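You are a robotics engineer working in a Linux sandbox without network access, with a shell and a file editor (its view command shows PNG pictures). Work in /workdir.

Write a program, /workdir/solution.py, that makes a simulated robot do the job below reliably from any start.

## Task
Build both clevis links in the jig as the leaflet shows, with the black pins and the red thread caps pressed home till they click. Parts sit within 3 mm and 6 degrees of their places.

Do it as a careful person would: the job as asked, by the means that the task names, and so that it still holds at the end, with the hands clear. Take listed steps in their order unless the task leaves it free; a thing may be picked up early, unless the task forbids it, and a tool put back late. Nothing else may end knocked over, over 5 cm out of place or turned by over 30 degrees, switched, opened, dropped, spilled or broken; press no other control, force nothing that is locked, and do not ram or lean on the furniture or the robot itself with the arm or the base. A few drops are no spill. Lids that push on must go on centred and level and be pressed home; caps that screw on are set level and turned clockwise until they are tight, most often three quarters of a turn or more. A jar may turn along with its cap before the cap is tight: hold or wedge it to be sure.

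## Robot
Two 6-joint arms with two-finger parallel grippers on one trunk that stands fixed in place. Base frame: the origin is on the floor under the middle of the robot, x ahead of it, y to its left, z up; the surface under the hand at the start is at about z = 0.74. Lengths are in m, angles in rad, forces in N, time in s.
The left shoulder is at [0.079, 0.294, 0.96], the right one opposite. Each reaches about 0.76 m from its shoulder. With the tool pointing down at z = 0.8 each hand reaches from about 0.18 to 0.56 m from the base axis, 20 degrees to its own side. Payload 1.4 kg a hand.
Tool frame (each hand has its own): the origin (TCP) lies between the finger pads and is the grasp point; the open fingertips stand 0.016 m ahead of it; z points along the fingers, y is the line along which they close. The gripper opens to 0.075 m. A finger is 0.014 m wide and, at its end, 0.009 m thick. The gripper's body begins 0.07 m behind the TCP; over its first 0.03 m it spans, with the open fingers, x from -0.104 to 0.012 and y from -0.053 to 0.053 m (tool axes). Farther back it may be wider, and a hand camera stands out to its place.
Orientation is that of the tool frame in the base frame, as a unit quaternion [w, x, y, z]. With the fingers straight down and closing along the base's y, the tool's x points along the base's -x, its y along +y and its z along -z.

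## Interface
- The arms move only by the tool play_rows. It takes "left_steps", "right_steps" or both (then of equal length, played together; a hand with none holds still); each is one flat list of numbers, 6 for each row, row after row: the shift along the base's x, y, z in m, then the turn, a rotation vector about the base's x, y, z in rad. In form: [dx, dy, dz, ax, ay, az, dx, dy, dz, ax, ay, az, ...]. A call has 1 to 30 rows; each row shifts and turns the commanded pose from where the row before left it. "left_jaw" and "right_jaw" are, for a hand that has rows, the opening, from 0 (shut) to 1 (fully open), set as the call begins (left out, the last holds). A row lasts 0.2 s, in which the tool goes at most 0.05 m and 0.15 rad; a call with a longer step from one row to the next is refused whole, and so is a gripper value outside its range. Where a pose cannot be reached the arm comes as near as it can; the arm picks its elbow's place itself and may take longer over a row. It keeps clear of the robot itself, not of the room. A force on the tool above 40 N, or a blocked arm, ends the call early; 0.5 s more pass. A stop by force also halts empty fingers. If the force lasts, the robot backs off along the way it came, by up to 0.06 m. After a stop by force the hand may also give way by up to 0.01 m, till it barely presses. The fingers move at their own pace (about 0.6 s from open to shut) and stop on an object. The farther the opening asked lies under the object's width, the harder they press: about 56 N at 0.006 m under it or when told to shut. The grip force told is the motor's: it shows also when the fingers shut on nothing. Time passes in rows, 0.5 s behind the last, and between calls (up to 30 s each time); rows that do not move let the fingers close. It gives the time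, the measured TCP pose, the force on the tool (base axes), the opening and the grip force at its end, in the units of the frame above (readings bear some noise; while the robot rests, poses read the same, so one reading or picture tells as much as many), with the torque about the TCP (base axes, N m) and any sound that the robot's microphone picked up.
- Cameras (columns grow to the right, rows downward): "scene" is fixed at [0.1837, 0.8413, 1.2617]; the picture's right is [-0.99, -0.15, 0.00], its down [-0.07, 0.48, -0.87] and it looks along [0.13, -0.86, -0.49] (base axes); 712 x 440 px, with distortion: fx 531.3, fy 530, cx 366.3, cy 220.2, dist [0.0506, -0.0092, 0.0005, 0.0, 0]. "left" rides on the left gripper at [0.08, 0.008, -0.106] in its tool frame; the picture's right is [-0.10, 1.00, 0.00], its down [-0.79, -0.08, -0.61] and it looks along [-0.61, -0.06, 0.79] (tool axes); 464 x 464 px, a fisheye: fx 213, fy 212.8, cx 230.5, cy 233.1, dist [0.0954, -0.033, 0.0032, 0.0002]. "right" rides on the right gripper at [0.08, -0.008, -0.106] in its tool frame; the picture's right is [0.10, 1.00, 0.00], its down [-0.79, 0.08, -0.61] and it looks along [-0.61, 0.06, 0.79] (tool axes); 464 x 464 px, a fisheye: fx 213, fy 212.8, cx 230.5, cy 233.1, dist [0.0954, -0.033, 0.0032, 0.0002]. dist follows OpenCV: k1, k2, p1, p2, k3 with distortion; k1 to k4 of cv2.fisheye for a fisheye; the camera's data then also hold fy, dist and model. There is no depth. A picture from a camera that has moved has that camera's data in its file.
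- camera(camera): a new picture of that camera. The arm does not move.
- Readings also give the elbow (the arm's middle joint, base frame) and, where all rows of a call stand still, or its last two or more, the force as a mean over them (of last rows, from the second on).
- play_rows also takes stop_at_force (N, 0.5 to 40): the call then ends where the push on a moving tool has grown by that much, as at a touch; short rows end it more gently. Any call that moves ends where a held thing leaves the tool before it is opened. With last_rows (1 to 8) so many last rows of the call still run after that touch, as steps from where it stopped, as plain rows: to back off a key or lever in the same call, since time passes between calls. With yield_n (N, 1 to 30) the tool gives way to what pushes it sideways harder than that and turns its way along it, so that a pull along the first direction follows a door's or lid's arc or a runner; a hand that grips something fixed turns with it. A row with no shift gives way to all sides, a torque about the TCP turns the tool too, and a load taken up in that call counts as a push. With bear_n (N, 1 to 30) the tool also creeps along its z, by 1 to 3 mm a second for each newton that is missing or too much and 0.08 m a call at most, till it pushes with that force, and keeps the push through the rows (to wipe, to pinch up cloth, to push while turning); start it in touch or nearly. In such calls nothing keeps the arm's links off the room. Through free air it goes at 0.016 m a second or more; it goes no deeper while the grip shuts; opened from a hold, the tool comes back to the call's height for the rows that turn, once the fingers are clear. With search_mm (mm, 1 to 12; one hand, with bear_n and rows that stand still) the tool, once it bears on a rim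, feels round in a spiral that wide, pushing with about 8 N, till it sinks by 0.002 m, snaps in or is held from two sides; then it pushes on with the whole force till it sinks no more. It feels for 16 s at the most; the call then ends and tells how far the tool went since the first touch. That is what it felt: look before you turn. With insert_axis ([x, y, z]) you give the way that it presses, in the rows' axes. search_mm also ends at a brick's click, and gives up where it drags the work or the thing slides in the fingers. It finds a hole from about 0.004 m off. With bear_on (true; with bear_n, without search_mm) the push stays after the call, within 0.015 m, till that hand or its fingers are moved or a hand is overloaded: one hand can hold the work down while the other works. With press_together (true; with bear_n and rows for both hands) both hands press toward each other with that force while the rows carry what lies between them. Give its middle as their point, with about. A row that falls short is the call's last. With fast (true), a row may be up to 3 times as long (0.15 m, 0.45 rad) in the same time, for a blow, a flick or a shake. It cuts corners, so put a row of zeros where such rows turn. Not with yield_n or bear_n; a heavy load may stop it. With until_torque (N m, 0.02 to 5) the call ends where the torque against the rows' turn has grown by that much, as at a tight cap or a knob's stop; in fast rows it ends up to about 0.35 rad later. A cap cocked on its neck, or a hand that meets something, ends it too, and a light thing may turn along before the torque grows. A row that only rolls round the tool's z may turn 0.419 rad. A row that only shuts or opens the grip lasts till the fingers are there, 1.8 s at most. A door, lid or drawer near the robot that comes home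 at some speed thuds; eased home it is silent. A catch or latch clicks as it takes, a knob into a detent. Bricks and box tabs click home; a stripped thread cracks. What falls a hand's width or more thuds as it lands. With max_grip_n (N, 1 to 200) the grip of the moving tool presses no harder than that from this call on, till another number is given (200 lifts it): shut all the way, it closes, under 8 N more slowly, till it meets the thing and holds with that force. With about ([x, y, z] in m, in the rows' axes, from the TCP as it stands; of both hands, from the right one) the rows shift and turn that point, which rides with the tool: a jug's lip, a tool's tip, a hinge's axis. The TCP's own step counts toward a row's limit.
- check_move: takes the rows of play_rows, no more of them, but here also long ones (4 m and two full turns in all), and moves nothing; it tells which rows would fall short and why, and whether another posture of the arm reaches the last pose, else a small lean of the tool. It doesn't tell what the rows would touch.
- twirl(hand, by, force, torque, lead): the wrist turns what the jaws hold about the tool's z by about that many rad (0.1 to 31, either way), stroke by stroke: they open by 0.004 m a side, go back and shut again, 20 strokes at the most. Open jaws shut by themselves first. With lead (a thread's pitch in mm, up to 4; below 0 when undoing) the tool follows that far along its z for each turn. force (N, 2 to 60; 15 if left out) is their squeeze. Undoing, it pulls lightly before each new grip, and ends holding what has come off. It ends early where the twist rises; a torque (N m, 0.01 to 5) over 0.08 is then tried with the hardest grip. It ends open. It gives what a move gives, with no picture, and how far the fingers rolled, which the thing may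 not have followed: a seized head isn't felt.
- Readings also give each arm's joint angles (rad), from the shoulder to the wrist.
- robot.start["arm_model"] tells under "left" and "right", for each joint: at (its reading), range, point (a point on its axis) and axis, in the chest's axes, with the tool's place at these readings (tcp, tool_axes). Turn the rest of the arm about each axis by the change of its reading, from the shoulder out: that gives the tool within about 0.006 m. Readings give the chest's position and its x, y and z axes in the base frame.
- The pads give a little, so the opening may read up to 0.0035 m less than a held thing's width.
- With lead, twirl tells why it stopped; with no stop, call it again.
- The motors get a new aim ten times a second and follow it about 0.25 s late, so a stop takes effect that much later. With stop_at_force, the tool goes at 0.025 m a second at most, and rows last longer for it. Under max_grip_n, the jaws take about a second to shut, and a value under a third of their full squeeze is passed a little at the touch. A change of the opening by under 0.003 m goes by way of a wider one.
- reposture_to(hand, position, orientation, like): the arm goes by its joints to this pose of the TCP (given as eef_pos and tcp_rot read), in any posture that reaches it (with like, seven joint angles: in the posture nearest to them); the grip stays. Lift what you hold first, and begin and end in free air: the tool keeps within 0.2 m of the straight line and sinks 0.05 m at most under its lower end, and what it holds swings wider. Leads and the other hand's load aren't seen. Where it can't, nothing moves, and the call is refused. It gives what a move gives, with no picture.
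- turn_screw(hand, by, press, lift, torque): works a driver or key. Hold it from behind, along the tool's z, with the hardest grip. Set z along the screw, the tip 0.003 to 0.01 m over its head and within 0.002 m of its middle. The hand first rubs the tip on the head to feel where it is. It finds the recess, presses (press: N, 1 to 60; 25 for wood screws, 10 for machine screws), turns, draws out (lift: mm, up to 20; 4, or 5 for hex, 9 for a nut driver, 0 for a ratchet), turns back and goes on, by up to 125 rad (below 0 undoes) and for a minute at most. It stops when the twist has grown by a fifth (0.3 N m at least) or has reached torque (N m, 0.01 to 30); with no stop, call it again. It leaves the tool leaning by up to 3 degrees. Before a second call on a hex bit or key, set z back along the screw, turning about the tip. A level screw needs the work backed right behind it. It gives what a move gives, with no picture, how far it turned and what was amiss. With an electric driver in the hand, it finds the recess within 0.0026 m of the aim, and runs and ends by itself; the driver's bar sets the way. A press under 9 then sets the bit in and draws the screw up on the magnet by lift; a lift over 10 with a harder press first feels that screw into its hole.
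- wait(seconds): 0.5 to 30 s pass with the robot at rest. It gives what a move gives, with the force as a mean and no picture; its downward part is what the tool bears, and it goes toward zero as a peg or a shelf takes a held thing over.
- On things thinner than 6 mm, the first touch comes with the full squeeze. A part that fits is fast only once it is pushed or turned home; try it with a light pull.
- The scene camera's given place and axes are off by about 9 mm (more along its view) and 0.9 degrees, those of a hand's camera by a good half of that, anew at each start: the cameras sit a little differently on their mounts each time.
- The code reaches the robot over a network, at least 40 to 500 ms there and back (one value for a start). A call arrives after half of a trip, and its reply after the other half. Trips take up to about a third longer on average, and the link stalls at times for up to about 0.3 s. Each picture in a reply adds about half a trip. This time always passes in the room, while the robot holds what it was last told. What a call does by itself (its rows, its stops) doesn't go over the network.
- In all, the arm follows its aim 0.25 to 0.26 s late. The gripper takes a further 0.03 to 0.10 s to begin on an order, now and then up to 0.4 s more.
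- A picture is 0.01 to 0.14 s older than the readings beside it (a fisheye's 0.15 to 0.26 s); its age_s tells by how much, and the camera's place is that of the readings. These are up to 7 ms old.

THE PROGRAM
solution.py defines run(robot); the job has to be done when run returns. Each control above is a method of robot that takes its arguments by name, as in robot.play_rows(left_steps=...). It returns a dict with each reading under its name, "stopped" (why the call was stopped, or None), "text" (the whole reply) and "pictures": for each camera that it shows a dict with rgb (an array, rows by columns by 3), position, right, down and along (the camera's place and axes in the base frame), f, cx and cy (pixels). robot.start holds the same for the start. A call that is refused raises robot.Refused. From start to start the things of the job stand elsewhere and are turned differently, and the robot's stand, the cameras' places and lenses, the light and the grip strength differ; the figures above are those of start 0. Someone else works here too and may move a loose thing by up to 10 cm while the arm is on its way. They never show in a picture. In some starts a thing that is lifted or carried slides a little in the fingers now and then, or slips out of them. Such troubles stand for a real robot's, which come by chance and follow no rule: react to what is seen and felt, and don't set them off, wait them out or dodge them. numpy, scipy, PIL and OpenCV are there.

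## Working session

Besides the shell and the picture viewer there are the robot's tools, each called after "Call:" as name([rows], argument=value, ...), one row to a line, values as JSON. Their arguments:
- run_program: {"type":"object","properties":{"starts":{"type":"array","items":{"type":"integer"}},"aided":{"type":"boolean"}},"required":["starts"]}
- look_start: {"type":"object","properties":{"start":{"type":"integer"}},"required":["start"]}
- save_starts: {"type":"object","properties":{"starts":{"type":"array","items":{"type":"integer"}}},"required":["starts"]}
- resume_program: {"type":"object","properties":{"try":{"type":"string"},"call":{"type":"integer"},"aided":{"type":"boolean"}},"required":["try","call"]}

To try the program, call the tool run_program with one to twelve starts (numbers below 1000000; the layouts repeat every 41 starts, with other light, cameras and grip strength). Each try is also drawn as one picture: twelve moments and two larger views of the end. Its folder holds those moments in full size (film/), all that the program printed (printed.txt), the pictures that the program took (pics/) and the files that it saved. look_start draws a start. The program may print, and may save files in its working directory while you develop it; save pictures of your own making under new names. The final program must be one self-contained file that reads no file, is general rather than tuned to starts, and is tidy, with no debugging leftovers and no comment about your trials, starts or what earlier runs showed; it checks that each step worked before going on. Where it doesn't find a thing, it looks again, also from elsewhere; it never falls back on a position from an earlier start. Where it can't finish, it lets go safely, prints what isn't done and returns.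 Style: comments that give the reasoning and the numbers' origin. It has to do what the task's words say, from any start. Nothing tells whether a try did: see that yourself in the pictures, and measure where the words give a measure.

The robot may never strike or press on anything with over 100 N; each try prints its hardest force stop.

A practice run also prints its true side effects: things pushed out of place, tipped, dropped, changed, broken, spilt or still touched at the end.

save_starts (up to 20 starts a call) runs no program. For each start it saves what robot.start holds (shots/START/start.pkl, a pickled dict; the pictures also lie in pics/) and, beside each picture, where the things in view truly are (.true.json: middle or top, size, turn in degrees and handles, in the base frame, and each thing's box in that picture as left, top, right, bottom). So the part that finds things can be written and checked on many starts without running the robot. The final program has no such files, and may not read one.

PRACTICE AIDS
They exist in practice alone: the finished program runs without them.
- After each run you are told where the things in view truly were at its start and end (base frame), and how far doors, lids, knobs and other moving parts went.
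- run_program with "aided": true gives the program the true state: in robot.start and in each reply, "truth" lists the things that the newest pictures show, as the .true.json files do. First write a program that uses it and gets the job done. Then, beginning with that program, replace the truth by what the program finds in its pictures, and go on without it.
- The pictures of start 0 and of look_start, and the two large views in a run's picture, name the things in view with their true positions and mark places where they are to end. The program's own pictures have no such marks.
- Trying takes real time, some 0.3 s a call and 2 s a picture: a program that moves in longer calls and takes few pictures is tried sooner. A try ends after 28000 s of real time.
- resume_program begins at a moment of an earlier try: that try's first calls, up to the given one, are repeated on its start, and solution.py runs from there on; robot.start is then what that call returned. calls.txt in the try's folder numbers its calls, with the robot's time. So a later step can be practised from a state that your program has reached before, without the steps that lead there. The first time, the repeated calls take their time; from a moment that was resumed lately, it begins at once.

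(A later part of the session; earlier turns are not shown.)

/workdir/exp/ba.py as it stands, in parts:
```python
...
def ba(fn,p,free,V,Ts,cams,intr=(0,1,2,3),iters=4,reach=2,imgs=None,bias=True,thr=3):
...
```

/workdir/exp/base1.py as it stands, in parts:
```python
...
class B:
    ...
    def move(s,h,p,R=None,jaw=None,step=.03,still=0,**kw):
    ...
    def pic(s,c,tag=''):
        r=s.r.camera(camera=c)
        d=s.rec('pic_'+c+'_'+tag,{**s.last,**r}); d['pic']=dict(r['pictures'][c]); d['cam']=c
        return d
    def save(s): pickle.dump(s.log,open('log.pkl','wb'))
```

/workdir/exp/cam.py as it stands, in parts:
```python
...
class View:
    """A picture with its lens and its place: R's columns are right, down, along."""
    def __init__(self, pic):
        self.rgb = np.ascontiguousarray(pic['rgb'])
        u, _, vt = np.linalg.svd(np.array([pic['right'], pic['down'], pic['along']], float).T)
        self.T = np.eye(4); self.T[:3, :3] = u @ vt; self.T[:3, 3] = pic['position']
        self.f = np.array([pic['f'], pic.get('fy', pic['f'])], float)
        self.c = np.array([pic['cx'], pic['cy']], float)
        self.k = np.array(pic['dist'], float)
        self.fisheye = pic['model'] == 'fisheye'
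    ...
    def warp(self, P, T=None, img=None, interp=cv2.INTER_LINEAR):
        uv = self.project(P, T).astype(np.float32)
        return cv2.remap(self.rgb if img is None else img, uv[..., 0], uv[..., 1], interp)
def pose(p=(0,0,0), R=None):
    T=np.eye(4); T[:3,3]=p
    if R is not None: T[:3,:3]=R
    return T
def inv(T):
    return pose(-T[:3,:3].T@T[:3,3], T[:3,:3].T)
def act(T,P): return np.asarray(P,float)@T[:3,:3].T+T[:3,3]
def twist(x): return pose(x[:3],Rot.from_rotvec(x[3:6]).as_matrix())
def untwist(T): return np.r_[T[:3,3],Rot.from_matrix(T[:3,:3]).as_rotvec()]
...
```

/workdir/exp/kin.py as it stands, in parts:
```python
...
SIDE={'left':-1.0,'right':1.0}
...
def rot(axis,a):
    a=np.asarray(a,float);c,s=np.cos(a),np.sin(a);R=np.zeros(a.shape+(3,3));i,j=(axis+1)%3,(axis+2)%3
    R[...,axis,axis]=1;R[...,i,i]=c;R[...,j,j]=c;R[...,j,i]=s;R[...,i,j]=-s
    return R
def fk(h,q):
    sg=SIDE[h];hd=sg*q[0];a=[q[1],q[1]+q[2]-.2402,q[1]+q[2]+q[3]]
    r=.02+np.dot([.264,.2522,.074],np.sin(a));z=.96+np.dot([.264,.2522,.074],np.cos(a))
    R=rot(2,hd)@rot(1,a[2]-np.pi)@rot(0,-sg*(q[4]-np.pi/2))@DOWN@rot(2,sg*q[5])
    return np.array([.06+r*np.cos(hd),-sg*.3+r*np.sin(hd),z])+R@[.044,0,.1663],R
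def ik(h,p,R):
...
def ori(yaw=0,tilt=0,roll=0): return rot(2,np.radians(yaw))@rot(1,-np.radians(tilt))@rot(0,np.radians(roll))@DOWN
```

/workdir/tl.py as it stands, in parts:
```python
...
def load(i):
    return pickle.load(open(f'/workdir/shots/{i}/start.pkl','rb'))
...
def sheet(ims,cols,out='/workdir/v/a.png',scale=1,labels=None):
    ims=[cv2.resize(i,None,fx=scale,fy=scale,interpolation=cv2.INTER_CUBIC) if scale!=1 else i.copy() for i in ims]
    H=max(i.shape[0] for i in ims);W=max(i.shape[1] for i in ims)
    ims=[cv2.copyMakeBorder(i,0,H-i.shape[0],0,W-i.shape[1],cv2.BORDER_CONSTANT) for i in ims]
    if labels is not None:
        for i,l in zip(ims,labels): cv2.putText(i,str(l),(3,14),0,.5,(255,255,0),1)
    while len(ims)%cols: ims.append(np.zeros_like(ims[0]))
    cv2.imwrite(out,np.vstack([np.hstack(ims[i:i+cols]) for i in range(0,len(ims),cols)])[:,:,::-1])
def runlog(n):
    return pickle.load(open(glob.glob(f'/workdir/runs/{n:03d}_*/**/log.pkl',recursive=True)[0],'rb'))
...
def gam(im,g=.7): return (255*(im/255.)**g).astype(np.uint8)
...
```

View /workdir/v/a.png

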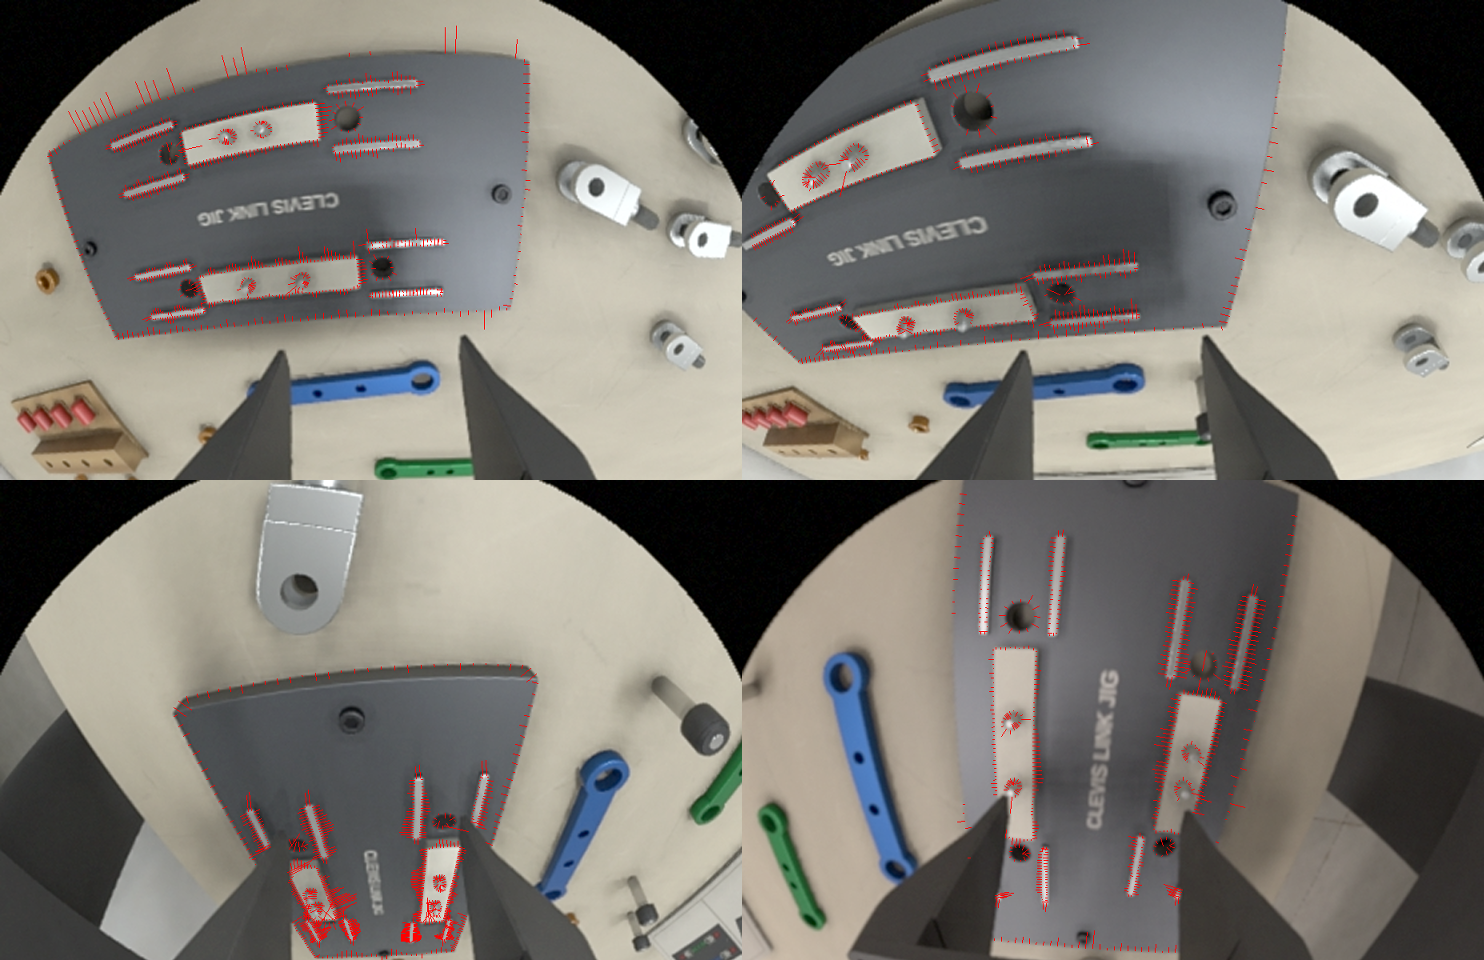

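```bash
cd /workdir
sed -i "s/self.c = np.array(\[pic\['cx'\], pic\['cy'\]\], float)/self.c = np.array([pic['cx'], pic['cy']], float) - 0.5/" exp/cam.py
cat > exp/t3.py <<'EOF'
from ba import *
L=runlog(6);D=[d for d in L if 'pic' in d and 'jig' in d['tag']]
V=[View(d['pic']) for d in D]; cams=[int(d['cam']=='right') for d in D]
p,Ts=pickle.load(open('/workdir/exp/Ts3.pkl','rb'))
p={k:v*60/60.5 for k,v in p.items()}; p.update(hb=60,hg=48,xb=40,xg=-40,pb=16,pg=9)
for T in Ts: T[:3,3]*=60/60.5
free=[k for k in p if k not in('hb','hg','xb','xg','pb','pg')]
p,Ts=ba(jig,p,free,V,Ts,cams,intr=(),iters=6)
pickle.dump((p,Ts),open('/workdir/exp/Ts4.pkl','wb'))
EOF
cat > exp/t4.py <<'EOF'
from ba import *
L=runlog(6);D=[d for d in L if 'pic' in d and 'jig' in d['tag']]
V=[View(d['pic']) for d in D]
p,Ts=pickle.load(open('/workdir/exp/Ts4.pkl','rb'))
def q2R(q): return Rot.from_quat([q[1],q[2],q[3],q[0]]).as_matrix()
def frames(h,q):
    sg=SIDE[h];hd=sg*q[0];a=np.array([q[1],q[1]+q[2]-.2402,q[1]+q[2]+q[3]]);e=np.array([np.cos(hd),np.sin(hd),0]);n=np.array([-e[1],e[0],0]);z=np.array([0,0,1.])
    P=[np.array([.06,-sg*.3,.96])];P.append(P[0]+.02*e)
    for l,b in zip([.264,.2522,.074],a): P.append(P[-1]+l*(np.sin(b)*e+np.cos(b)*z))
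    p,R=fk(h,q);a6=sg*(np.cos(a[2])*e-np.sin(a[2])*z)
    P.append(P[-1]);A=[sg*z,n,n,n,a6,sg*R[:,2]]
    return np.array(P),np.array(A),p,R
def grav(h,q):
    P,A,p,R=frames(h,q);com=[(P[1]+P[2])/2,(P[2]+P[3])/2,P[3],P[4],p+R@[-.04,0,-.10]];m=[1.3,1.0,.45,.4,.7]
    return np.array([0]+[sum(np.cross(c-P[j],[0,0,-9.81*w])@A[j] for c,w in list(zip(com,m))[j-1:]) for j in range(1,6)])
obs=[]
for d,v,T in zip(D,V,Ts):
    h=d['cam'];Tt=pose(d[h+'_eef_pos'],q2R(d[h+'_tcp_rot']));C=inv(Tt)@v.T
    q=np.delete(d[h+'_joint angles'],2)
    i=[k for k,x in enumerate(L) if x is d][0];qp=np.delete(L[max(i-2,0)][h+'_joint angles'],2)
    obs.append((h,q,Tt,C,T,grav(h,q),np.sign(q-qp)))
    print(h[0],q,grav(h,q),untwist(C)[:3]*1000)
def res(x,mode,show=False):
    TJ=pose([x[0],x[1],.75+x[3]*.001],rot(2,x[2]));out=[]
    for h,q,Tt,C,T,g,sg in obs:
        y=x[4:34] if h=='left' else x[34:]
        dq=y[:6]*.015+(mode>0)*y[12:18]*g*np.array([1,.003,.003,.01,.01,.01])+(mode>1)*y[18:24]*.005*np.tanh(g/.1)+(mode>2)*y[24:30]*.005*sg
        Tr=pose(*fk(h,q+dq))@inv(pose(*fk(h,q)))@Tt
        Tc=Tr@C@twist(y[6:12]*[.003,.003,.003,.006,.006,.006])
        e=untwist(inv(Tc@inv(C))@TJ@inv(T)@inv(C));out.append(e/[.0005,.0005,.0005,.002,.002,.002])
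        if show: print(h[0],e[:3]*1000,np.degrees(e[3:]))
    return np.r_[np.concatenate(out),x[3:]]
for mode in range(4):
    x=np.zeros(64);x[:3]=.347,0,-.02
    s=least_squares(res,x,args=(mode,));r=s.fun[:6*len(obs)].reshape(-1,6);print(mode,np.sqrt((r**2).mean(0))*[.5,.5,.5,.115,.115,.115],s.x[:4]*[1000,1000,57.3,1]);print(s.x[4:].reshape(2,-1)[:,:12+6*mode])
res(s.x,3,True)
EOF
python3 exp/t3.py; python3 exp/t4.py
```

```text
med 0.137 K [[0.0, 0.0, 0.0, 0.0, 0.0, -0.21], [0.0, 0.0, 0.0, 0.0, 0.0, -0.24]]
{'W': 70.24, 'L': 138.21, 't': 11.14, 'xb': 40.0, 'xg': -40.0, 'hb': 60.0, 'hg': 48.0, 'pb': 16.0, 'pg': 9.0, 'se': 13.48, 'sw': 8.89, 'sh': 6.53, 'pr': 3.77, 'ph1': 12.67, 'pr2': 1.87, 'ph2': 15.4, 'hr': 6.1, 'r0': 12.89, 'r1': 16.3, 'ra': -7.68, 'rb': 33.69, 'rh': 3.91}
l [0.54 0.48 1.55 1.11 1.57 0.54] [ 0.    8.75  4.92 -0.03  0.01  0.  ] [  79.71    7.42 -105.91]
l [0.57 0.83 1.25 1.06 1.57 0.58] [ 0.   10.97  4.86 -0.03  0.01  0.  ] [  80.09    6.63 -106.03]
l [0.59 1.09 0.96 1.34 1.51 0.24] [ 0.   11.93  4.6  -0.33  0.03  0.  ] [  79.42    7.33 -106.21]
l [0.7  0.56 1.89 0.56 1.68 0.69] [ 0.    8.6   4.22  0.15 -0.03 -0.  ] [  80.07    7.26 -106.02]
l [0.6  0.58 1.86 0.41 1.76 0.57] [ 0.    8.99  4.44  0.34 -0.07  0.  ] [  79.95    7.2  -106.22]
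l [0.81 0.58 1.81 0.4  1.61 0.1 ] [ 0.    9.2   4.65  0.4  -0.02  0.  ] [  79.94    7.31 -105.79]
l [ 0.84  0.78  1.47  0.89  1.56 -0.73] [ 0.   10.38  4.58 -0.02 -0.02 -0.  ] [  79.13    7.68 -105.77]
l [ 0.65  0.53  1.94  0.52  1.37 -0.91] [ 0.    8.36  4.19  0.18  0.07 -0.  ] [  79.06    7.6  -106.01]
l [ 0.86  0.68  1.63  0.56  1.35 -0.68] [0.   9.99 4.77 0.32 0.08 0.  ] [  79.52    7.54 -105.87]
l [ 0.94  0.78  1.33  1.02  1.57 -1.32] [ 0.   10.68  4.85  0.01 -0.02  0.  ] [  79.06    7.63 -105.77]
l [ 0.69  0.63  1.61  0.91  1.57 -0.36] [ 0.    9.46  4.59 -0.03 -0.01  0.  ] [  79.22    8.11 -106.65]
l [0.53 0.55 1.83 0.77 1.57 1.4 ] [ 0.    8.56  4.26 -0.01  0.03  0.  ] [  79.89    7.52 -106.01]
l [0.73 0.26 2.1  0.38 1.91 0.66] [ 0.    6.88  4.79  0.46 -0.12 -0.  ] [  80.21    7.42 -105.98]
l [0.54 0.51 1.62 1.01 1.57 0.54] [ 0.    8.84  4.8  -0.02  0.01  0.  ] [  79.32    7.69 -105.84]
r [0.76 0.8  1.02 1.31 1.57 0.76] [ 0.   10.99  5.06 -0.01  0.02 -0.  ] [  78.48   -8.27 -105.67]
r [0.69 0.9  1.2  1.04 1.57 0.69] [ 0.   11.34  4.85 -0.01  0.02 -0.  ] [  78.26   -8.13 -105.46]
r [0.77 0.92 1.24 0.99 1.57 0.08] [ 0.   11.31  4.75 -0.03  0.    0.  ] [  79.14   -8.7  -105.43]
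r [ 0.93  0.91  1.24  0.99  1.57 -0.64] [ 0.   11.3   4.75 -0.03 -0.02 -0.  ] [  80.02   -9.18 -105.57]
r [ 0.87  0.7   1.64  0.47  1.29 -0.65] [ 0.   10.11  4.79  0.39  0.1  -0.  ] [  80.15   -8.74 -105.7 ]
r [ 0.96  0.77  1.39  0.97  1.57 -1.3 ] [ 0.   10.54  4.76 -0.   -0.03  0.  ] [  80.49   -8.23 -105.36]
r [0.84 0.38 2.   0.24 1.65 0.12] [ 0.    7.93  4.85  0.59 -0.03  0.  ] [  79.54   -8.94 -105.21]
r [0.72 0.68 1.55 0.9  1.57 1.41] [ 0.    9.84  4.62 -0.    0.03 -0.  ] [  78.12   -7.22 -105.74]
0 [0.6  0.71 0.73 0.08 0.14 0.19] [339.34  -6.16  -1.15   0.39]
[[ 0.27  0.47  0.65 -0.84 -1.14  0.07 -0.67 -0.84 -1.1  -0.71 -0.37 -0.12]
 [-0.8  -0.05  1.32  1.73  1.25 -0.53  2.    2.06 -0.21  1.02  0.23 -0.74]]
1 [0.48 0.7  0.71 0.08 0.09 0.19] [338.9   -5.62  -1.09   0.35]
[[ 0.25 -0.55  0.45 -0.56 -1.16  0.11 -0.67 -1.3  -0.57 -0.78 -0.27 -0.07  0.    0.31  0.33  1.09  1.34  0.  ]
 [-0.7  -0.38  0.78  1.9   1.23 -0.52  2.02  1.85  0.04  0.98  0.16 -0.77  0.    0.12  0.41  0.67  0.5  -0.  ]]
2 [0.48 0.68 0.71 0.08 0.09 0.19] [338.81  -5.49  -1.1    0.28]
[[ 0.23 -0.61  0.24 -0.51 -1.18  0.08 -0.68 -1.38 -0.47 -0.8  -0.24 -0.04  0.    0.34  0.56  0.51  0.29  0.   -0.   -0.2   0.08  0.46  0.54  0.  ]
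 [-0.68 -0.37  0.72  1.94  1.22 -0.48  2.02  1.8   0.08  1.03  0.14 -0.77 -0.    0.13  0.37  0.29  0.07 -0.    0.   -0.12  0.24  0.41  0.39 -0.01]]
3 [0.33 0.42 0.67 0.07 0.08 0.15] [339.86  -5.85  -1.02   0.47]
[[ 0.22 -0.32 -0.02 -0.46 -1.18  0.12 -0.66 -1.22 -0.61 -0.78 -0.21 -0.06 -0.    0.31  0.53  0.57  0.31  0.    0.   -0.11 -0.01  0.44  0.44  0.   -0.36 -0.09 -0.01
   0.1  -0.06  0.01]
 [-0.82 -0.32  0.58  1.83  1.24 -0.69  2.02  2.11 -0.12  1.03  0.15 -0.87  0.    0.19  0.48  0.34  0.03 -0.    0.   -0.11  0.19  0.27  0.13 -0.01 -0.43 -0.19 -0.13
  -0.01 -0.29 -0.03]]
l [ 0.23 -0.01 -0.95] [ 0.09  0.01 -0.15]
l [ 0.42 -0.29 -1.17] [ 0.05  0.   -0.06]
l [-0.79 -0.07 -0.68] [ 0.04 -0.16 -0.27]
l [-0.22  0.75  0.31] [-0.12  0.01  0.12]
l [-0.42 -0.29 -0.29] [ 0.1  -0.07  0.21]
l [0.03 0.69 0.81] [-0.05 -0.01  0.22]
l [ 0.28 -0.26  0.94] [ 0.05  0.05 -0.14]
l [0.13 0.55 0.33] [-0.11 -0.08 -0.05]
l [0.55 0.11 1.03] [-0.04  0.05  0.12]
l [-0.61 -0.94  1.34] [ 0.01  0.25 -0.1 ]
l [-0.1  -0.03 -0.16] [-0.07 -0.02 -0.14]
l [ 0.17  0.33 -0.84] [-0.13  0.1  -0.01]
l [ 0.25 -0.21  0.14] [ 0.1  -0.08  0.3 ]
l [ 0.2  -0.38 -0.79] [ 0.09 -0.1  -0.04]
r [ 0.34  0.79 -0.37] [0.02 0.08 0.07]
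r [ 0.24 -0.11 -0.6 ] [ 0.02 -0.04  0.08]
r [-0.13 -0.56  0.41] [0.06 0.06 0.12]
r [ 0.06 -0.03  0.26] [ 0.08 -0.03  0.05]
r [ 0.12 -0.05 -0.1 ] [-0.03  0.01 -0.21]
r [-0.28  0.35  0.52] [-0.04 -0.03 -0.03]
r [-0.18 -0.24  0.02] [-0.03  0.04 -0.17]
r [-0.28  0.03 -0.25] [-0.06 -0.05  0.07]
```

```bash
cd /workdir && python3 - <<'EOF'
s=open('exp/t4.py').read()
s=s.replace("    print(h[0],q,grav(h,q),untwist(C)[:3]*1000)\n","")
s=s.replace("C=inv(Tt)@v.T\n","C=inv(Tt)@v.T\n    C0=NOM(h);print(h[0],(v.T[:3,3]-(Tt@C0)[:3,3])*1000,np.degrees(untwist(inv(C0)@C)[3:]),d[h+'_eef_pos']);C=C0\n")
s=s.replace("obs=[]","""def NOM(h):
    sg=SIDE[h];a=np.radians(5.7)*sg
    return pose([.08,-sg*.008,-.106],rot(2,-a)@np.array([[0,1,0],[-.7918,0,-.6108],[-.6108,0,.7918]]).T)
obs=[]""").replace("res(s.x,3,True)","")
open('exp/t4.py','w').write(s)
EOF
python3 exp/t4.py
```

```text
l [ 0.29 -0.58 -0.09] [-0.1  -0.03 -0.15] [0.3492, 0.1025, 0.899]
l [-0.08 -1.37  0.02] [-0.28 -0.13  0.  ] [0.3998, 0.0518, 0.8303]
l [ 0.35 -0.83  0.06] [-0.27 -0.02 -0.02] [0.3804, 0.0612, 0.8016]
l [-0.07 -0.74  0.01] [-0.19 -0.03 -0.06] [0.3301, 0.0609, 0.789]
l [-0.03 -0.8   0.22] [-0.06 -0.03 -0.11] [0.3978, 0.0798, 0.7901]
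l [-0.34 -0.62 -0.18] [-0.31  0.   -0.18] [0.3515, 0.0006, 0.802]
l [-0.32 -0.87 -0.22] [-0.22  0.05 -0.12] [0.35, 0.0207, 0.8021]
l [-0.4  -0.9   0.25] [-0.09 -0.02 -0.04] [0.3501, 0.0802, 0.789]
l [-0.46 -0.5   0.04] [-0.15  0.01 -0.09] [0.3404, -0.0404, 0.8024]
l [-0.88 -0.49 -0.22] [-0.11  0.08 -0.  ] [0.3504, -0.0304, 0.8318]
l [ 0.48 -0.62  0.65] [-0.18  0.09 -0.19] [0.3489, 0.0805, 0.8292]
l [ 0.44 -0.23  0.01] [ 0.01  0.06 -0.08] [0.3488, 0.0807, 0.8096]
l [-0.17 -0.58 -0.12] [-0.1  -0.03 -0.09] [0.351, 0.0795, 0.8496]
l [ 0.68 -0.31 -0.16] [-0.14 -0.05 -0.22] [0.3489, 0.0999, 0.8715]
r [ 1.52 -0.27 -0.33] [-0.05 -0.1   0.16] [0.3505, 0.0202, 0.9013]
r [ 1.74 -0.13 -0.53] [-0.11 -0.15  0.11] [0.3779, 0.0005, 0.8124]
r [ 1.11  0.01 -0.57] [-0.05 -0.2   0.05] [0.3594, -0.0034, 0.7965]
r [ 1.18 -0.03 -0.43] [-0.03 -0.08  0.14] [0.3387, 0.0281, 0.796]
r [ 0.74 -0.01 -0.34] [ 0.07 -0.18  0.15] [0.3392, 0.0603, 0.7966]
r [ 0.49 -0.23 -0.64] [ 0.02 -0.11  0.19] [0.3401, 0.0295, 0.8219]
r [ 1.21 -0.22 -0.45] [-0.11 -0.05  0.07] [0.3393, 0.0003, 0.8378]
r [ 1.95 -0.6  -0.25] [-0.07 -0.1   0.12] [0.3401, 0.0011, 0.8205]
0 [0.58 0.72 0.82 0.09 0.17 0.2 ] [338.47  -5.94  -1.15   0.96]
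[[ 0.41  0.29  0.94 -1.02 -1.18  0.26 -0.67 -0.61 -1.18 -1.03 -0.36 -0.21]
 [-0.86 -0.04  1.31  1.72  1.32 -0.41  1.98  2.21 -0.15  0.88  0.24 -0.65]]
1 [0.48 0.72 0.8  0.1  0.12 0.19] [338.21  -5.86  -1.13   0.63]
[[ 0.43 -0.34  0.57 -0.74 -1.2   0.29 -0.67 -1.07 -0.68 -1.09 -0.29 -0.19 -0.    0.19  0.34  1.14  1.33  0.  ]
 [-0.83 -0.46  0.81  1.85  1.3  -0.41  2.    1.95  0.16  0.84  0.19 -0.68 -0.    0.14  0.49  0.7   0.79 -0.  ]]
2 [0.47 0.7  0.81 0.09 0.12 0.19] [338.08  -5.77  -1.15   0.55]
[[ 0.42 -0.42  0.3  -0.69 -1.22  0.27 -0.67 -1.16 -0.56 -1.11 -0.24 -0.15 -0.    0.21  0.62  0.42  0.29  0.    0.   -0.14  0.1   0.56  0.54  0.01]
 [-0.8  -0.48  0.76  1.9   1.28 -0.38  2.    1.87  0.24  0.9   0.16 -0.69  0.    0.16  0.44  0.2   0.12 -0.   -0.   -0.16  0.25  0.55  0.61 -0.02]]
3 [0.39 0.51 0.77 0.1  0.11 0.16] [339.03  -6.02  -1.08   0.74]
[[ 0.39 -0.11  0.17 -0.62 -1.22  0.29 -0.66 -1.05 -0.67 -1.09 -0.21 -0.16 -0.    0.14  0.48  0.56  0.32  0.    0.   -0.04  0.05  0.52  0.5   0.01 -0.27  0.06  0.07
   0.14 -0.01 -0.01]
 [-0.93 -0.41  0.62  1.77  1.3  -0.56  2.    2.2   0.02  0.92  0.17 -0.77 -0.    0.21  0.56  0.26  0.12 -0.    0.   -0.14  0.21  0.35  0.5  -0.02 -0.42 -0.2  -0.08
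   0.07 -0.2  -0.11]]
```

```bash
cd /workdir && cat > exp/t5.py <<'EOF'
from ba import *
np.set_printoptions(precision=1,suppress=True,linewidth=170)
L=runlog(6);prev={}
for d in L[:95]:
    if not d['tag'].startswith('move'): continue
    h=d['tag'][5:];q=np.delete(d[h+'_joint angles'],2);qc=ik(h,*d['cmd'][h])[0]
    if h in prev and (d['time']<62 or d['time']>77 and d['time']<106): print(h[0],d['time'],'dcmd',np.round((qc-prev[h][1])*1000).astype(int),'lag',(qc-q)*1000)
    prev[h]=q,qc
EOF
python3 exp/t5.py | cut -c1-120
```

```text
l 4.2 dcmd [  38  348 -291  -57    0   38] lag [ 3.1  3.1 -5.4 -1.1 -2.2 -0.9]
l 7.1 dcmd [  15  271 -310  293  -62 -342] lag [  2.   17.5 -23.2  15.8  -2.5  -4. ]
l 9.7 dcmd [ 109 -548  951 -791  175  458] lag [ 2.8 -1.5 -1.7  2.8  4.   0.3]
l 11.9 dcmd [-105   31  -41 -149   81 -126] lag [-4.2  5.9 -7.6  0.6 -1.1 -3.7]
l 14.8 dcmd [ 211    0  -42  -13 -156 -466] lag [ 1.4  5.7 -2.2 -0.1 -6.2 -3.2]
l 18.0 dcmd [  34  197 -343  494  -37 -832] lag [ 4.7  8.5 -6.6  1.6  6.8 -0.1]
l 20.2 dcmd [-193 -261  479 -378 -208 -176] lag [-1.2 -4.   0.   0.3 -4.1  1.8]
l 22.9 dcmd [ 211  166 -319   45  -17  225] lag [-1.2  7.5 -3.3  0.4 -3.6 -0.4]
l 25.9 dcmd [  88  101 -298  466  225 -641] lag [ 3.   9.7 -7.3  8.3  4.8 -2.9]
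l 29.7 dcmd [-256 -163  281 -118    0  966] lag [-1.9 -0.9 -2.4 -1.1 -2.2  4.9]
l 34.5 dcmd [-162  -85  231 -146    0 1758] lag [-1.5 -3.6  4.2 -8.  -2.2  6.2]
l 38.0 dcmd [ 202 -293  275 -387  341 -741] lag [ 1.8 -6.   7.2 -4.2  2.4 -1.9]
l 40.6 dcmd [-192  266 -495  635 -341 -122] lag [-3.5  4.7 -1.  -4.1 -2.2  0.5]
l 42.6 dcmd [   0  114  122 -236    0    0] lag [ -1.5   7.4   9.4 -11.2  -2.2   1.5]
l 43.7 dcmd [-1  1 -2  1  0 -1] lag [ -0.1   8.8   7.  -12.1  -2.2   0.9]
l 44.8 dcmd [-1  1 -2  1  0 -1] lag [ -0.8   6.2   4.6 -11.1  -2.2   0.2]
l 45.9 dcmd [-1  1 -2  1  0 -1] lag [ -1.4   7.5   2.2 -10.1  -2.2  -0.4]
l 46.9 dcmd [-1  1 -2  1  0 -1] lag [-2.1  5.9 -0.2 -7.1 -2.2 -1.1]
l 48.0 dcmd [-1  1 -2  1  0 -1] lag [-2.7  5.3  1.4 -6.1 -2.2 -1.7]
l 49.1 dcmd [-1  1 -2  1  0 -1] lag [-3.4  6.7 -1.  -5.1 -2.2 -2.4]
l 50.2 dcmd [-1  1 -2  1  0 -1] lag [-4.   4.1 -0.4 -4.1 -2.2 -3. ]
l 51.3 dcmd [-1  1 -2  1  0 -1] lag [-1.7  5.5 -0.9 -3.1 -2.2  0.3]
l 52.3 dcmd [ 1 -1  2 -1  0  1] lag [-1.   4.1  1.6 -4.1 -2.2  1. ]
l 53.4 dcmd [ 1 -1  2 -1  0  1] lag [-2.4  4.7  2.  -5.1 -2.2  1.6]
l 54.5 dcmd [ 1 -1  2 -1  0  1] lag [ 0.3  1.3  4.4 -6.1 -2.2  2.3]
l 55.6 dcmd [ 1 -1  2 -1  0  1] lag [ 0.9 -0.1  6.8 -7.1 -2.2  2.9]
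l 56.6 dcmd [ 1 -1  2 -1  0  1] lag [-0.4 -1.5  9.2 -8.1 -2.2  1.6]
l 57.7 dcmd [ 1 -1  2 -1  0  1] lag [-0.8 -0.8  3.6 -6.1 -2.2  2.2]
l 58.8 dcmd [ 1 -1  2 -1  0  1] lag [-0.1 -2.2  6.  -7.1 -2.2  2.9]
l 59.9 dcmd [ 1 -1  2 -1  0  1] lag [ 1.5 -3.6  1.4 -4.2 -2.2  3.5]
l 60.9 dcmd [-1 -1  1 -1  0 -1] lag [ 0.4 -4.4  2.8 -4.8 -2.2  2.4]
l 78.1 dcmd [-249 -259   92  167    0 -249] lag [-4.1 -4.4  5.3 -3.3 -5.2 -2.1]
l 79.8 dcmd [-133  -10  242 -231    0 -133] lag [-1.1  3.6  0.8 -9.8 -7.2 -1.1]
l 82.6 dcmd [  70  427 -481  390  100 -437] lag [  2.4  15.2 -17.3   9.7   1.8   1.7]
l 86.2 dcmd [   46  -398   539  -476  -100 -1019] lag [ 1.  -0.6  1.8 -4.6 -0.2  1.2]
l 88.9 dcmd [-223  -40   61  -50 -523 -216] lag [ 4.8  8.9 -0.3 -1.7  0.9  1.7]
l 93.3 dcmd [ 123   38 -341  332  523 1686] lag [ 3.7  2.6  0.4 -3.4 -0.2  3.7]
l 97.5 dcmd [ -71  -61  357 -331  435 1317] lag [  0.2   5.1   4.7 -12.3   5.9   3. ]
l 101.5 dcmd [ -101   -95   268  -663  -435 -1490] lag [-0.   8.7  3.1 -9.8 -0.2 -2. ]
l 104.0 dcmd [-345  161 -676 1039    0 -345] lag [ 1.1  2.6 -2.9 -3.1 -2.2  1.1]
l 105.5 dcmd [   0  152  133 -285    0    0] lag [ 2.1  5.3  2.9 -2.7 -0.2  2.1]
```

```bash
cd /workdir && cat > exp/e3.py <<'EOF'
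def run(robot):
    b=B(robot)
    try:
        def view(h,p,y,t,r=0,tag='jig',jaw=None):
            if b.move(h,p,ori(y,t,r),still=2,jaw=jaw): b.pic(h,tag)
        for h,p in (('left',[.33,.42,.83]),('right',[.36,-.36,.83])):
            b.move(h,[p[0],p[1],.96],ori(0,0))
            for j in (1,.8,.6,.4,.25,.12,0):
                view(h,p,0,-25,tag='fin',jaw=j)
            b.move(h,[p[0],p[1],.96],ori(0,0),jaw=1)
        b.move('right',[.36,-.20,.96],ori(90,0))
        b.move('left',[.36,.0,.92],ori(0,0),jaw=.3)
        view('right',[.36,-.13,.97],90,0,tag='other')
        view('right',[.36,-.09,.97],90,0,tag='other')
        b.move('right',[.36,-.20,.97],ori(90,0))
        b.move('left',[.36,.0,.92],ori(-90,0),jaw=.3)
        view('right',[.36,-.17,.98],90,0,tag='other')
        b.move('right',[.36,-.25,.97],ori(90,0))
        b.move('left',[.36,.0,.92],ori(0,0),jaw=.3)
        view('right',[.36,-.09,.99],90,0,tag='other')
        b.pic('scene')
    finally:
        b.save()
EOF
cat exp/kin.py exp/base1.py exp/e3.py > solution.py
```

```text
(no output)
```

Call:
run_program(starts=[4])

```text
start 4: the program ran to its end; ended at 51 s after 47 calls; force stops 0; side effects: none; picture: runs/007_start4/film.png
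truly, at the start (base frame, m): blue link bar middle [0.553, 0.014, 0.745], turned 89.0 degrees; bronze bush middle [0.506, -0.006, 0.745], turned -47.0 degrees; steel clevis fork middle [0.316, 0.271, 0.752], turned 83.0 degrees; bronze bush middle [0.731, -0.31, 0.745], turned 47.0 degrees; steel clevis fork middle [0.435, 0.273, 0.752], turned 111.0 degrees; green link bar middle [0.563, 0.171, 0.745], turned 178.0 degrees; bronze bush middle [0.323, -0.172, 0.745], turned 65.0 degrees; steel clevis fork middle [0.492, 0.245, 0.752], turned 86.0 degrees; bronze bush middle [0.292, -0.125, 0.745], turned 28.0 degrees; steel clevis fork middle [0.589, 0.279, 0.752], turned 48.0 degrees; black lock pin middle [0.664, 0.248, 0.761], turned 101.0 degrees; red thread cap middle [0.504, -0.125, 0.754], turned -80.0 degrees; black lock pin middle [0.613, 0.128, 0.761], turned 39.0 degrees; red thread cap middle [0.512, -0.164, 0.754], turned -80.0 degrees; black lock pin middle [0.629, -0.02, 0.761], turned -141.0 degrees; red thread cap middle [0.519, -0.204, 0.754], turned -80.0 degrees
truly, at the end (base frame, m): blue link bar middle [0.553, 0.014, 0.745], turned 89.0 degrees; bronze bush middle [0.506, -0.006, 0.745], turned -47.0 degrees; steel clevis fork middle [0.316, 0.271, 0.752], turned 83.0 degrees; bronze bush middle [0.731, -0.31, 0.745], turned 47.0 degrees; steel clevis fork middle [0.435, 0.273, 0.752], turned 111.0 degrees; green link bar middle [0.563, 0.171, 0.745], turned 178.0 degrees; bronze bush middle [0.323, -0.172, 0.745], turned 65.0 degrees; steel clevis fork middle [0.492, 0.245, 0.752], turned 86.0 degrees; bronze bush middle [0.292, -0.125, 0.745], turned 28.0 degrees; steel clevis fork middle [0.589, 0.279, 0.752], turned 48.0 degrees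; black lock pin middle [0.664, 0.248, 0.761], turned 101.0 degrees; red thread cap middle [0.504, -0.125, 0.754], turned -80.0 degrees; black lock pin middle [0.613, 0.128, 0.761], turned 39.0 degrees; red thread cap middle [0.512, -0.164, 0.754], turned -80.0 degrees; black lock pin middle [0.629, -0.02, 0.761], turned -141.0 degrees; red thread cap middle [0.519, -0.204, 0.754], turned -80.0 degrees
  >> ['right hand out of reach, approached as far as the arm can: row 1 (row 1: the arm would meet the other arm; short by 0.004 m and 0.0 rad)']
  >> ['right hand out of reach, approached as far as the arm can: row 1 (row 1: the arm would meet the other arm; short by 0.023 m and 0.0 rad)']
  >> ['left hand out of reach, approached as far as the arm can: row 4 (row 4: the arm would meet the other arm; short by 0.0 m and 0.052 rad)']
  >> ['right hand out of reach, approached as far as the arm can: row 1 (row 1: the arm would meet the other arm; short by 0.016 m and 0.0 rad)']
  >> ['right hand out of reach, approached as far as the arm can: row 3 (row 3: the arm would meet the other arm; short by 0.004 m and 0.0 rad)']
```

```bash
cd /workdir && python3 -c "
from tl import *
L=runlog(7)
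P=[d for d in L if 'pic' in d]
print([d[d['cam']+'_gripper_width'] for d in P[:14]])
ims=[gam(P[i]['pic']['rgb'][190:420,80:400],.5) for i in (0,3,6,7,11,13)]+[gam(P[i]['pic']['rgb'][100:330,80:400],.5) for i in (14,16,17)]
sheet(ims,3,scale=2)
"
```

```text
[0.0751, 0.0601, 0.0449, 0.03, 0.0191, 0.0102, 0.0002, 0.075, 0.0602, 0.0449, 0.03, 0.0189, 0.01, 0.0]
```

View /workdir/v/a.png

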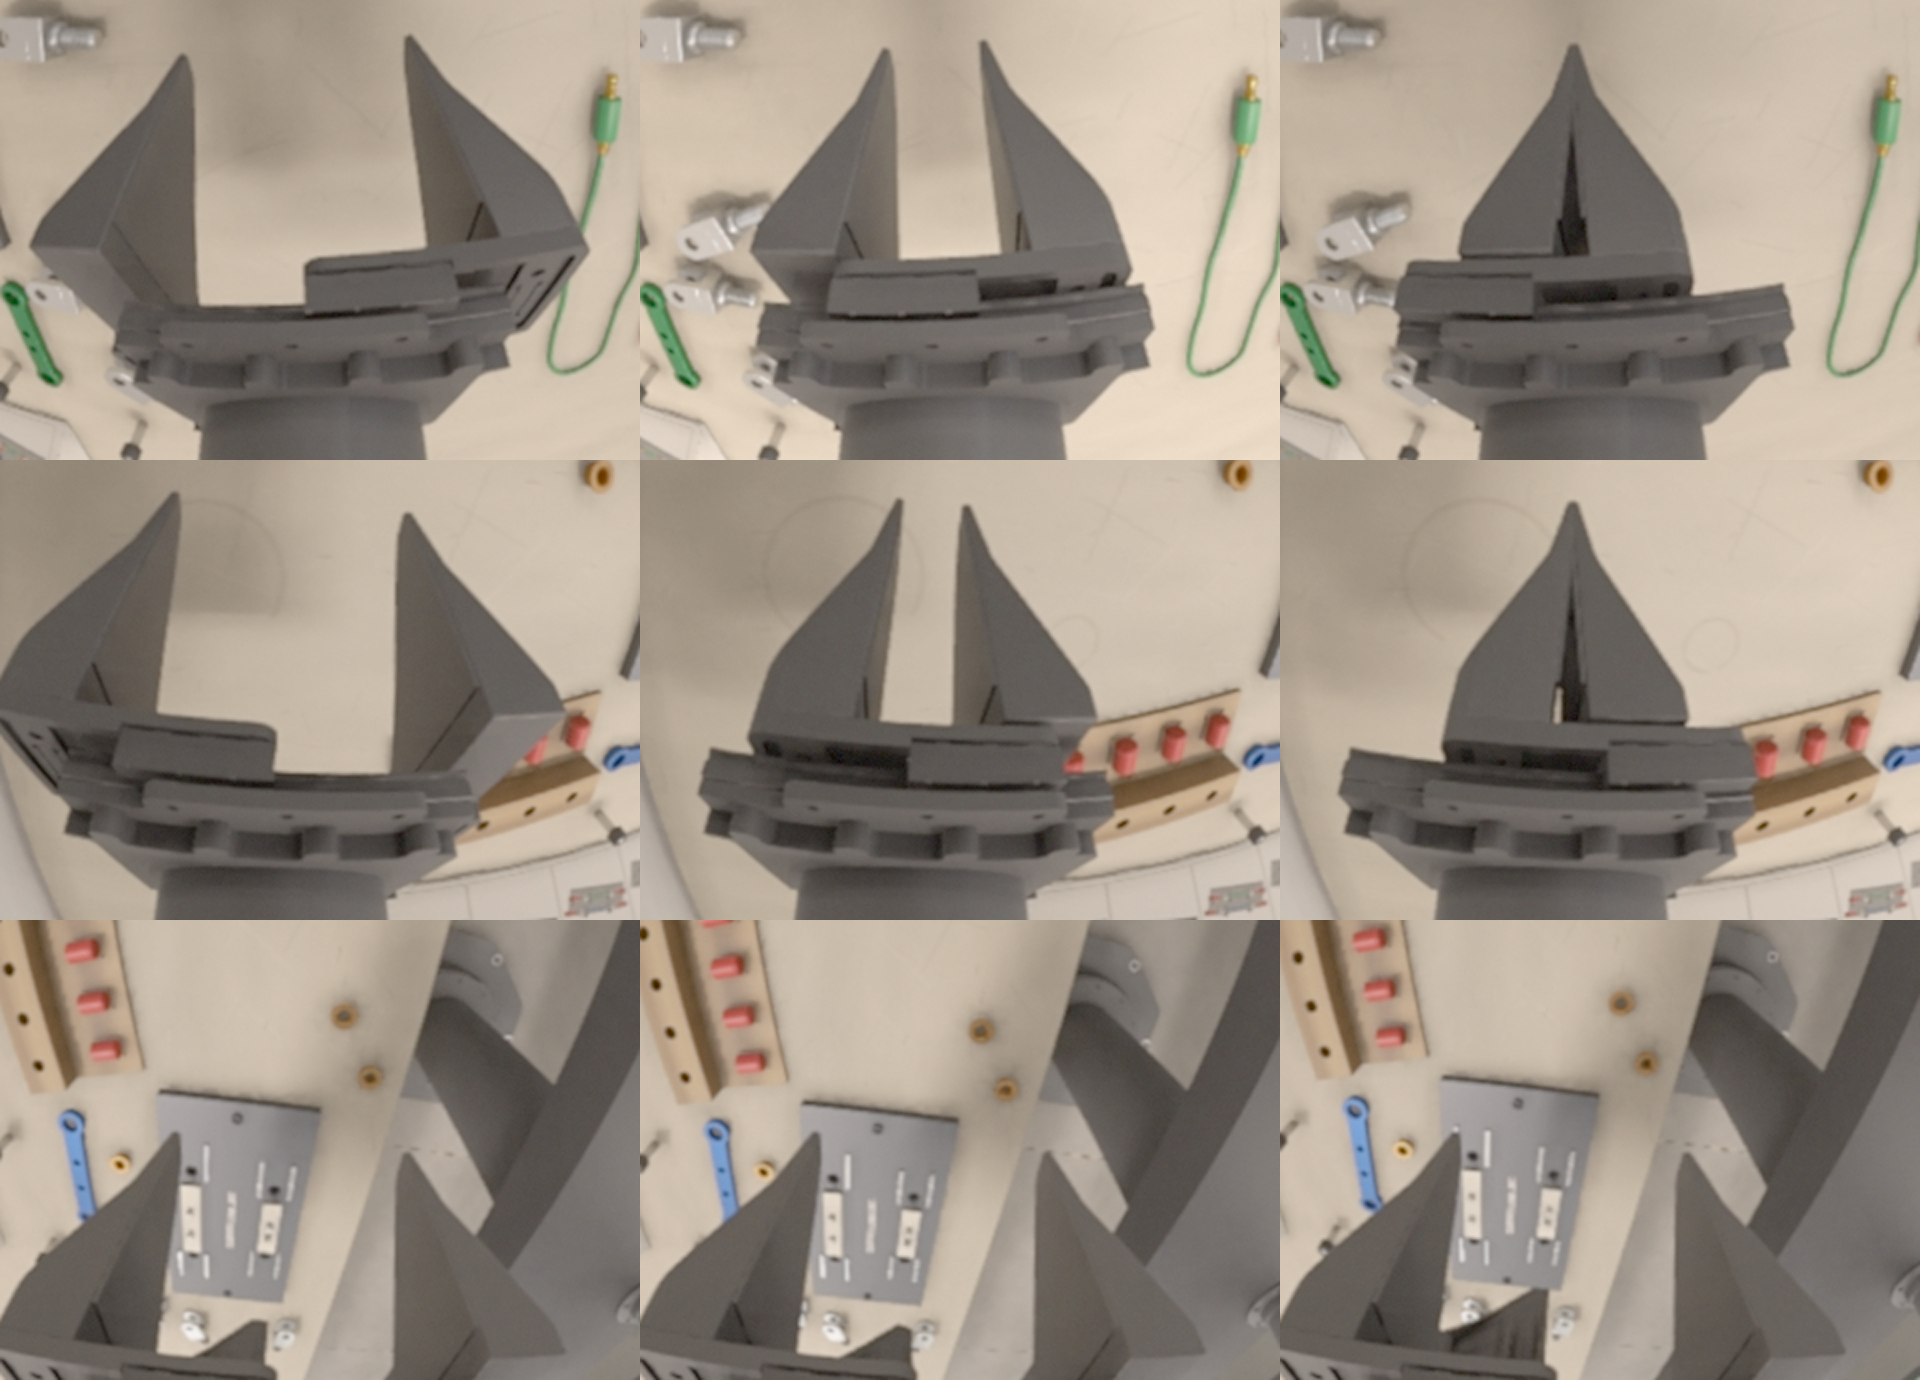

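```bash
cd /workdir && cat >> tl.py <<'EOF'
def q2R(q): return Rot.from_quat([q[1],q[2],q[3],q[0]]).as_matrix()
def toolT(d,h): return pose(d[h+'_eef_pos'],q2R(d[h+'_tcp_rot']))
EOF
python3 -c "
from tl import *
ims=[]
for i in (6,36,39):
    s=load(i);v=View(s['pictures']['scene']);T=toolT(s,'left')
    X,Z=np.meshgrid(np.arange(-.125,.115,.0004),np.arange(-.15,.04,.0004))
    im=gam(v.warp(act(T,np.dstack([X,X*0+.04,Z])),interp=cv2.INTER_CUBIC),.5)
    for g in range(-12,12):
        cv2.line(im,(int((g*.01+.125)/.0004),0),(int((g*.01+.125)/.0004),999),(255,0,0) if g==0 else (90,140,90),1) if g%2==0 else 0
    for g in range(-14,4,2): cv2.line(im,(0,int((g*.01+.15)/.0004)),(999,int((g*.01+.15)/.0004)),(255,0,0) if g==0 else (90,140,90),1)
    ims.append(im)
sheet(ims,3)
"
```

```text
(no output)
```

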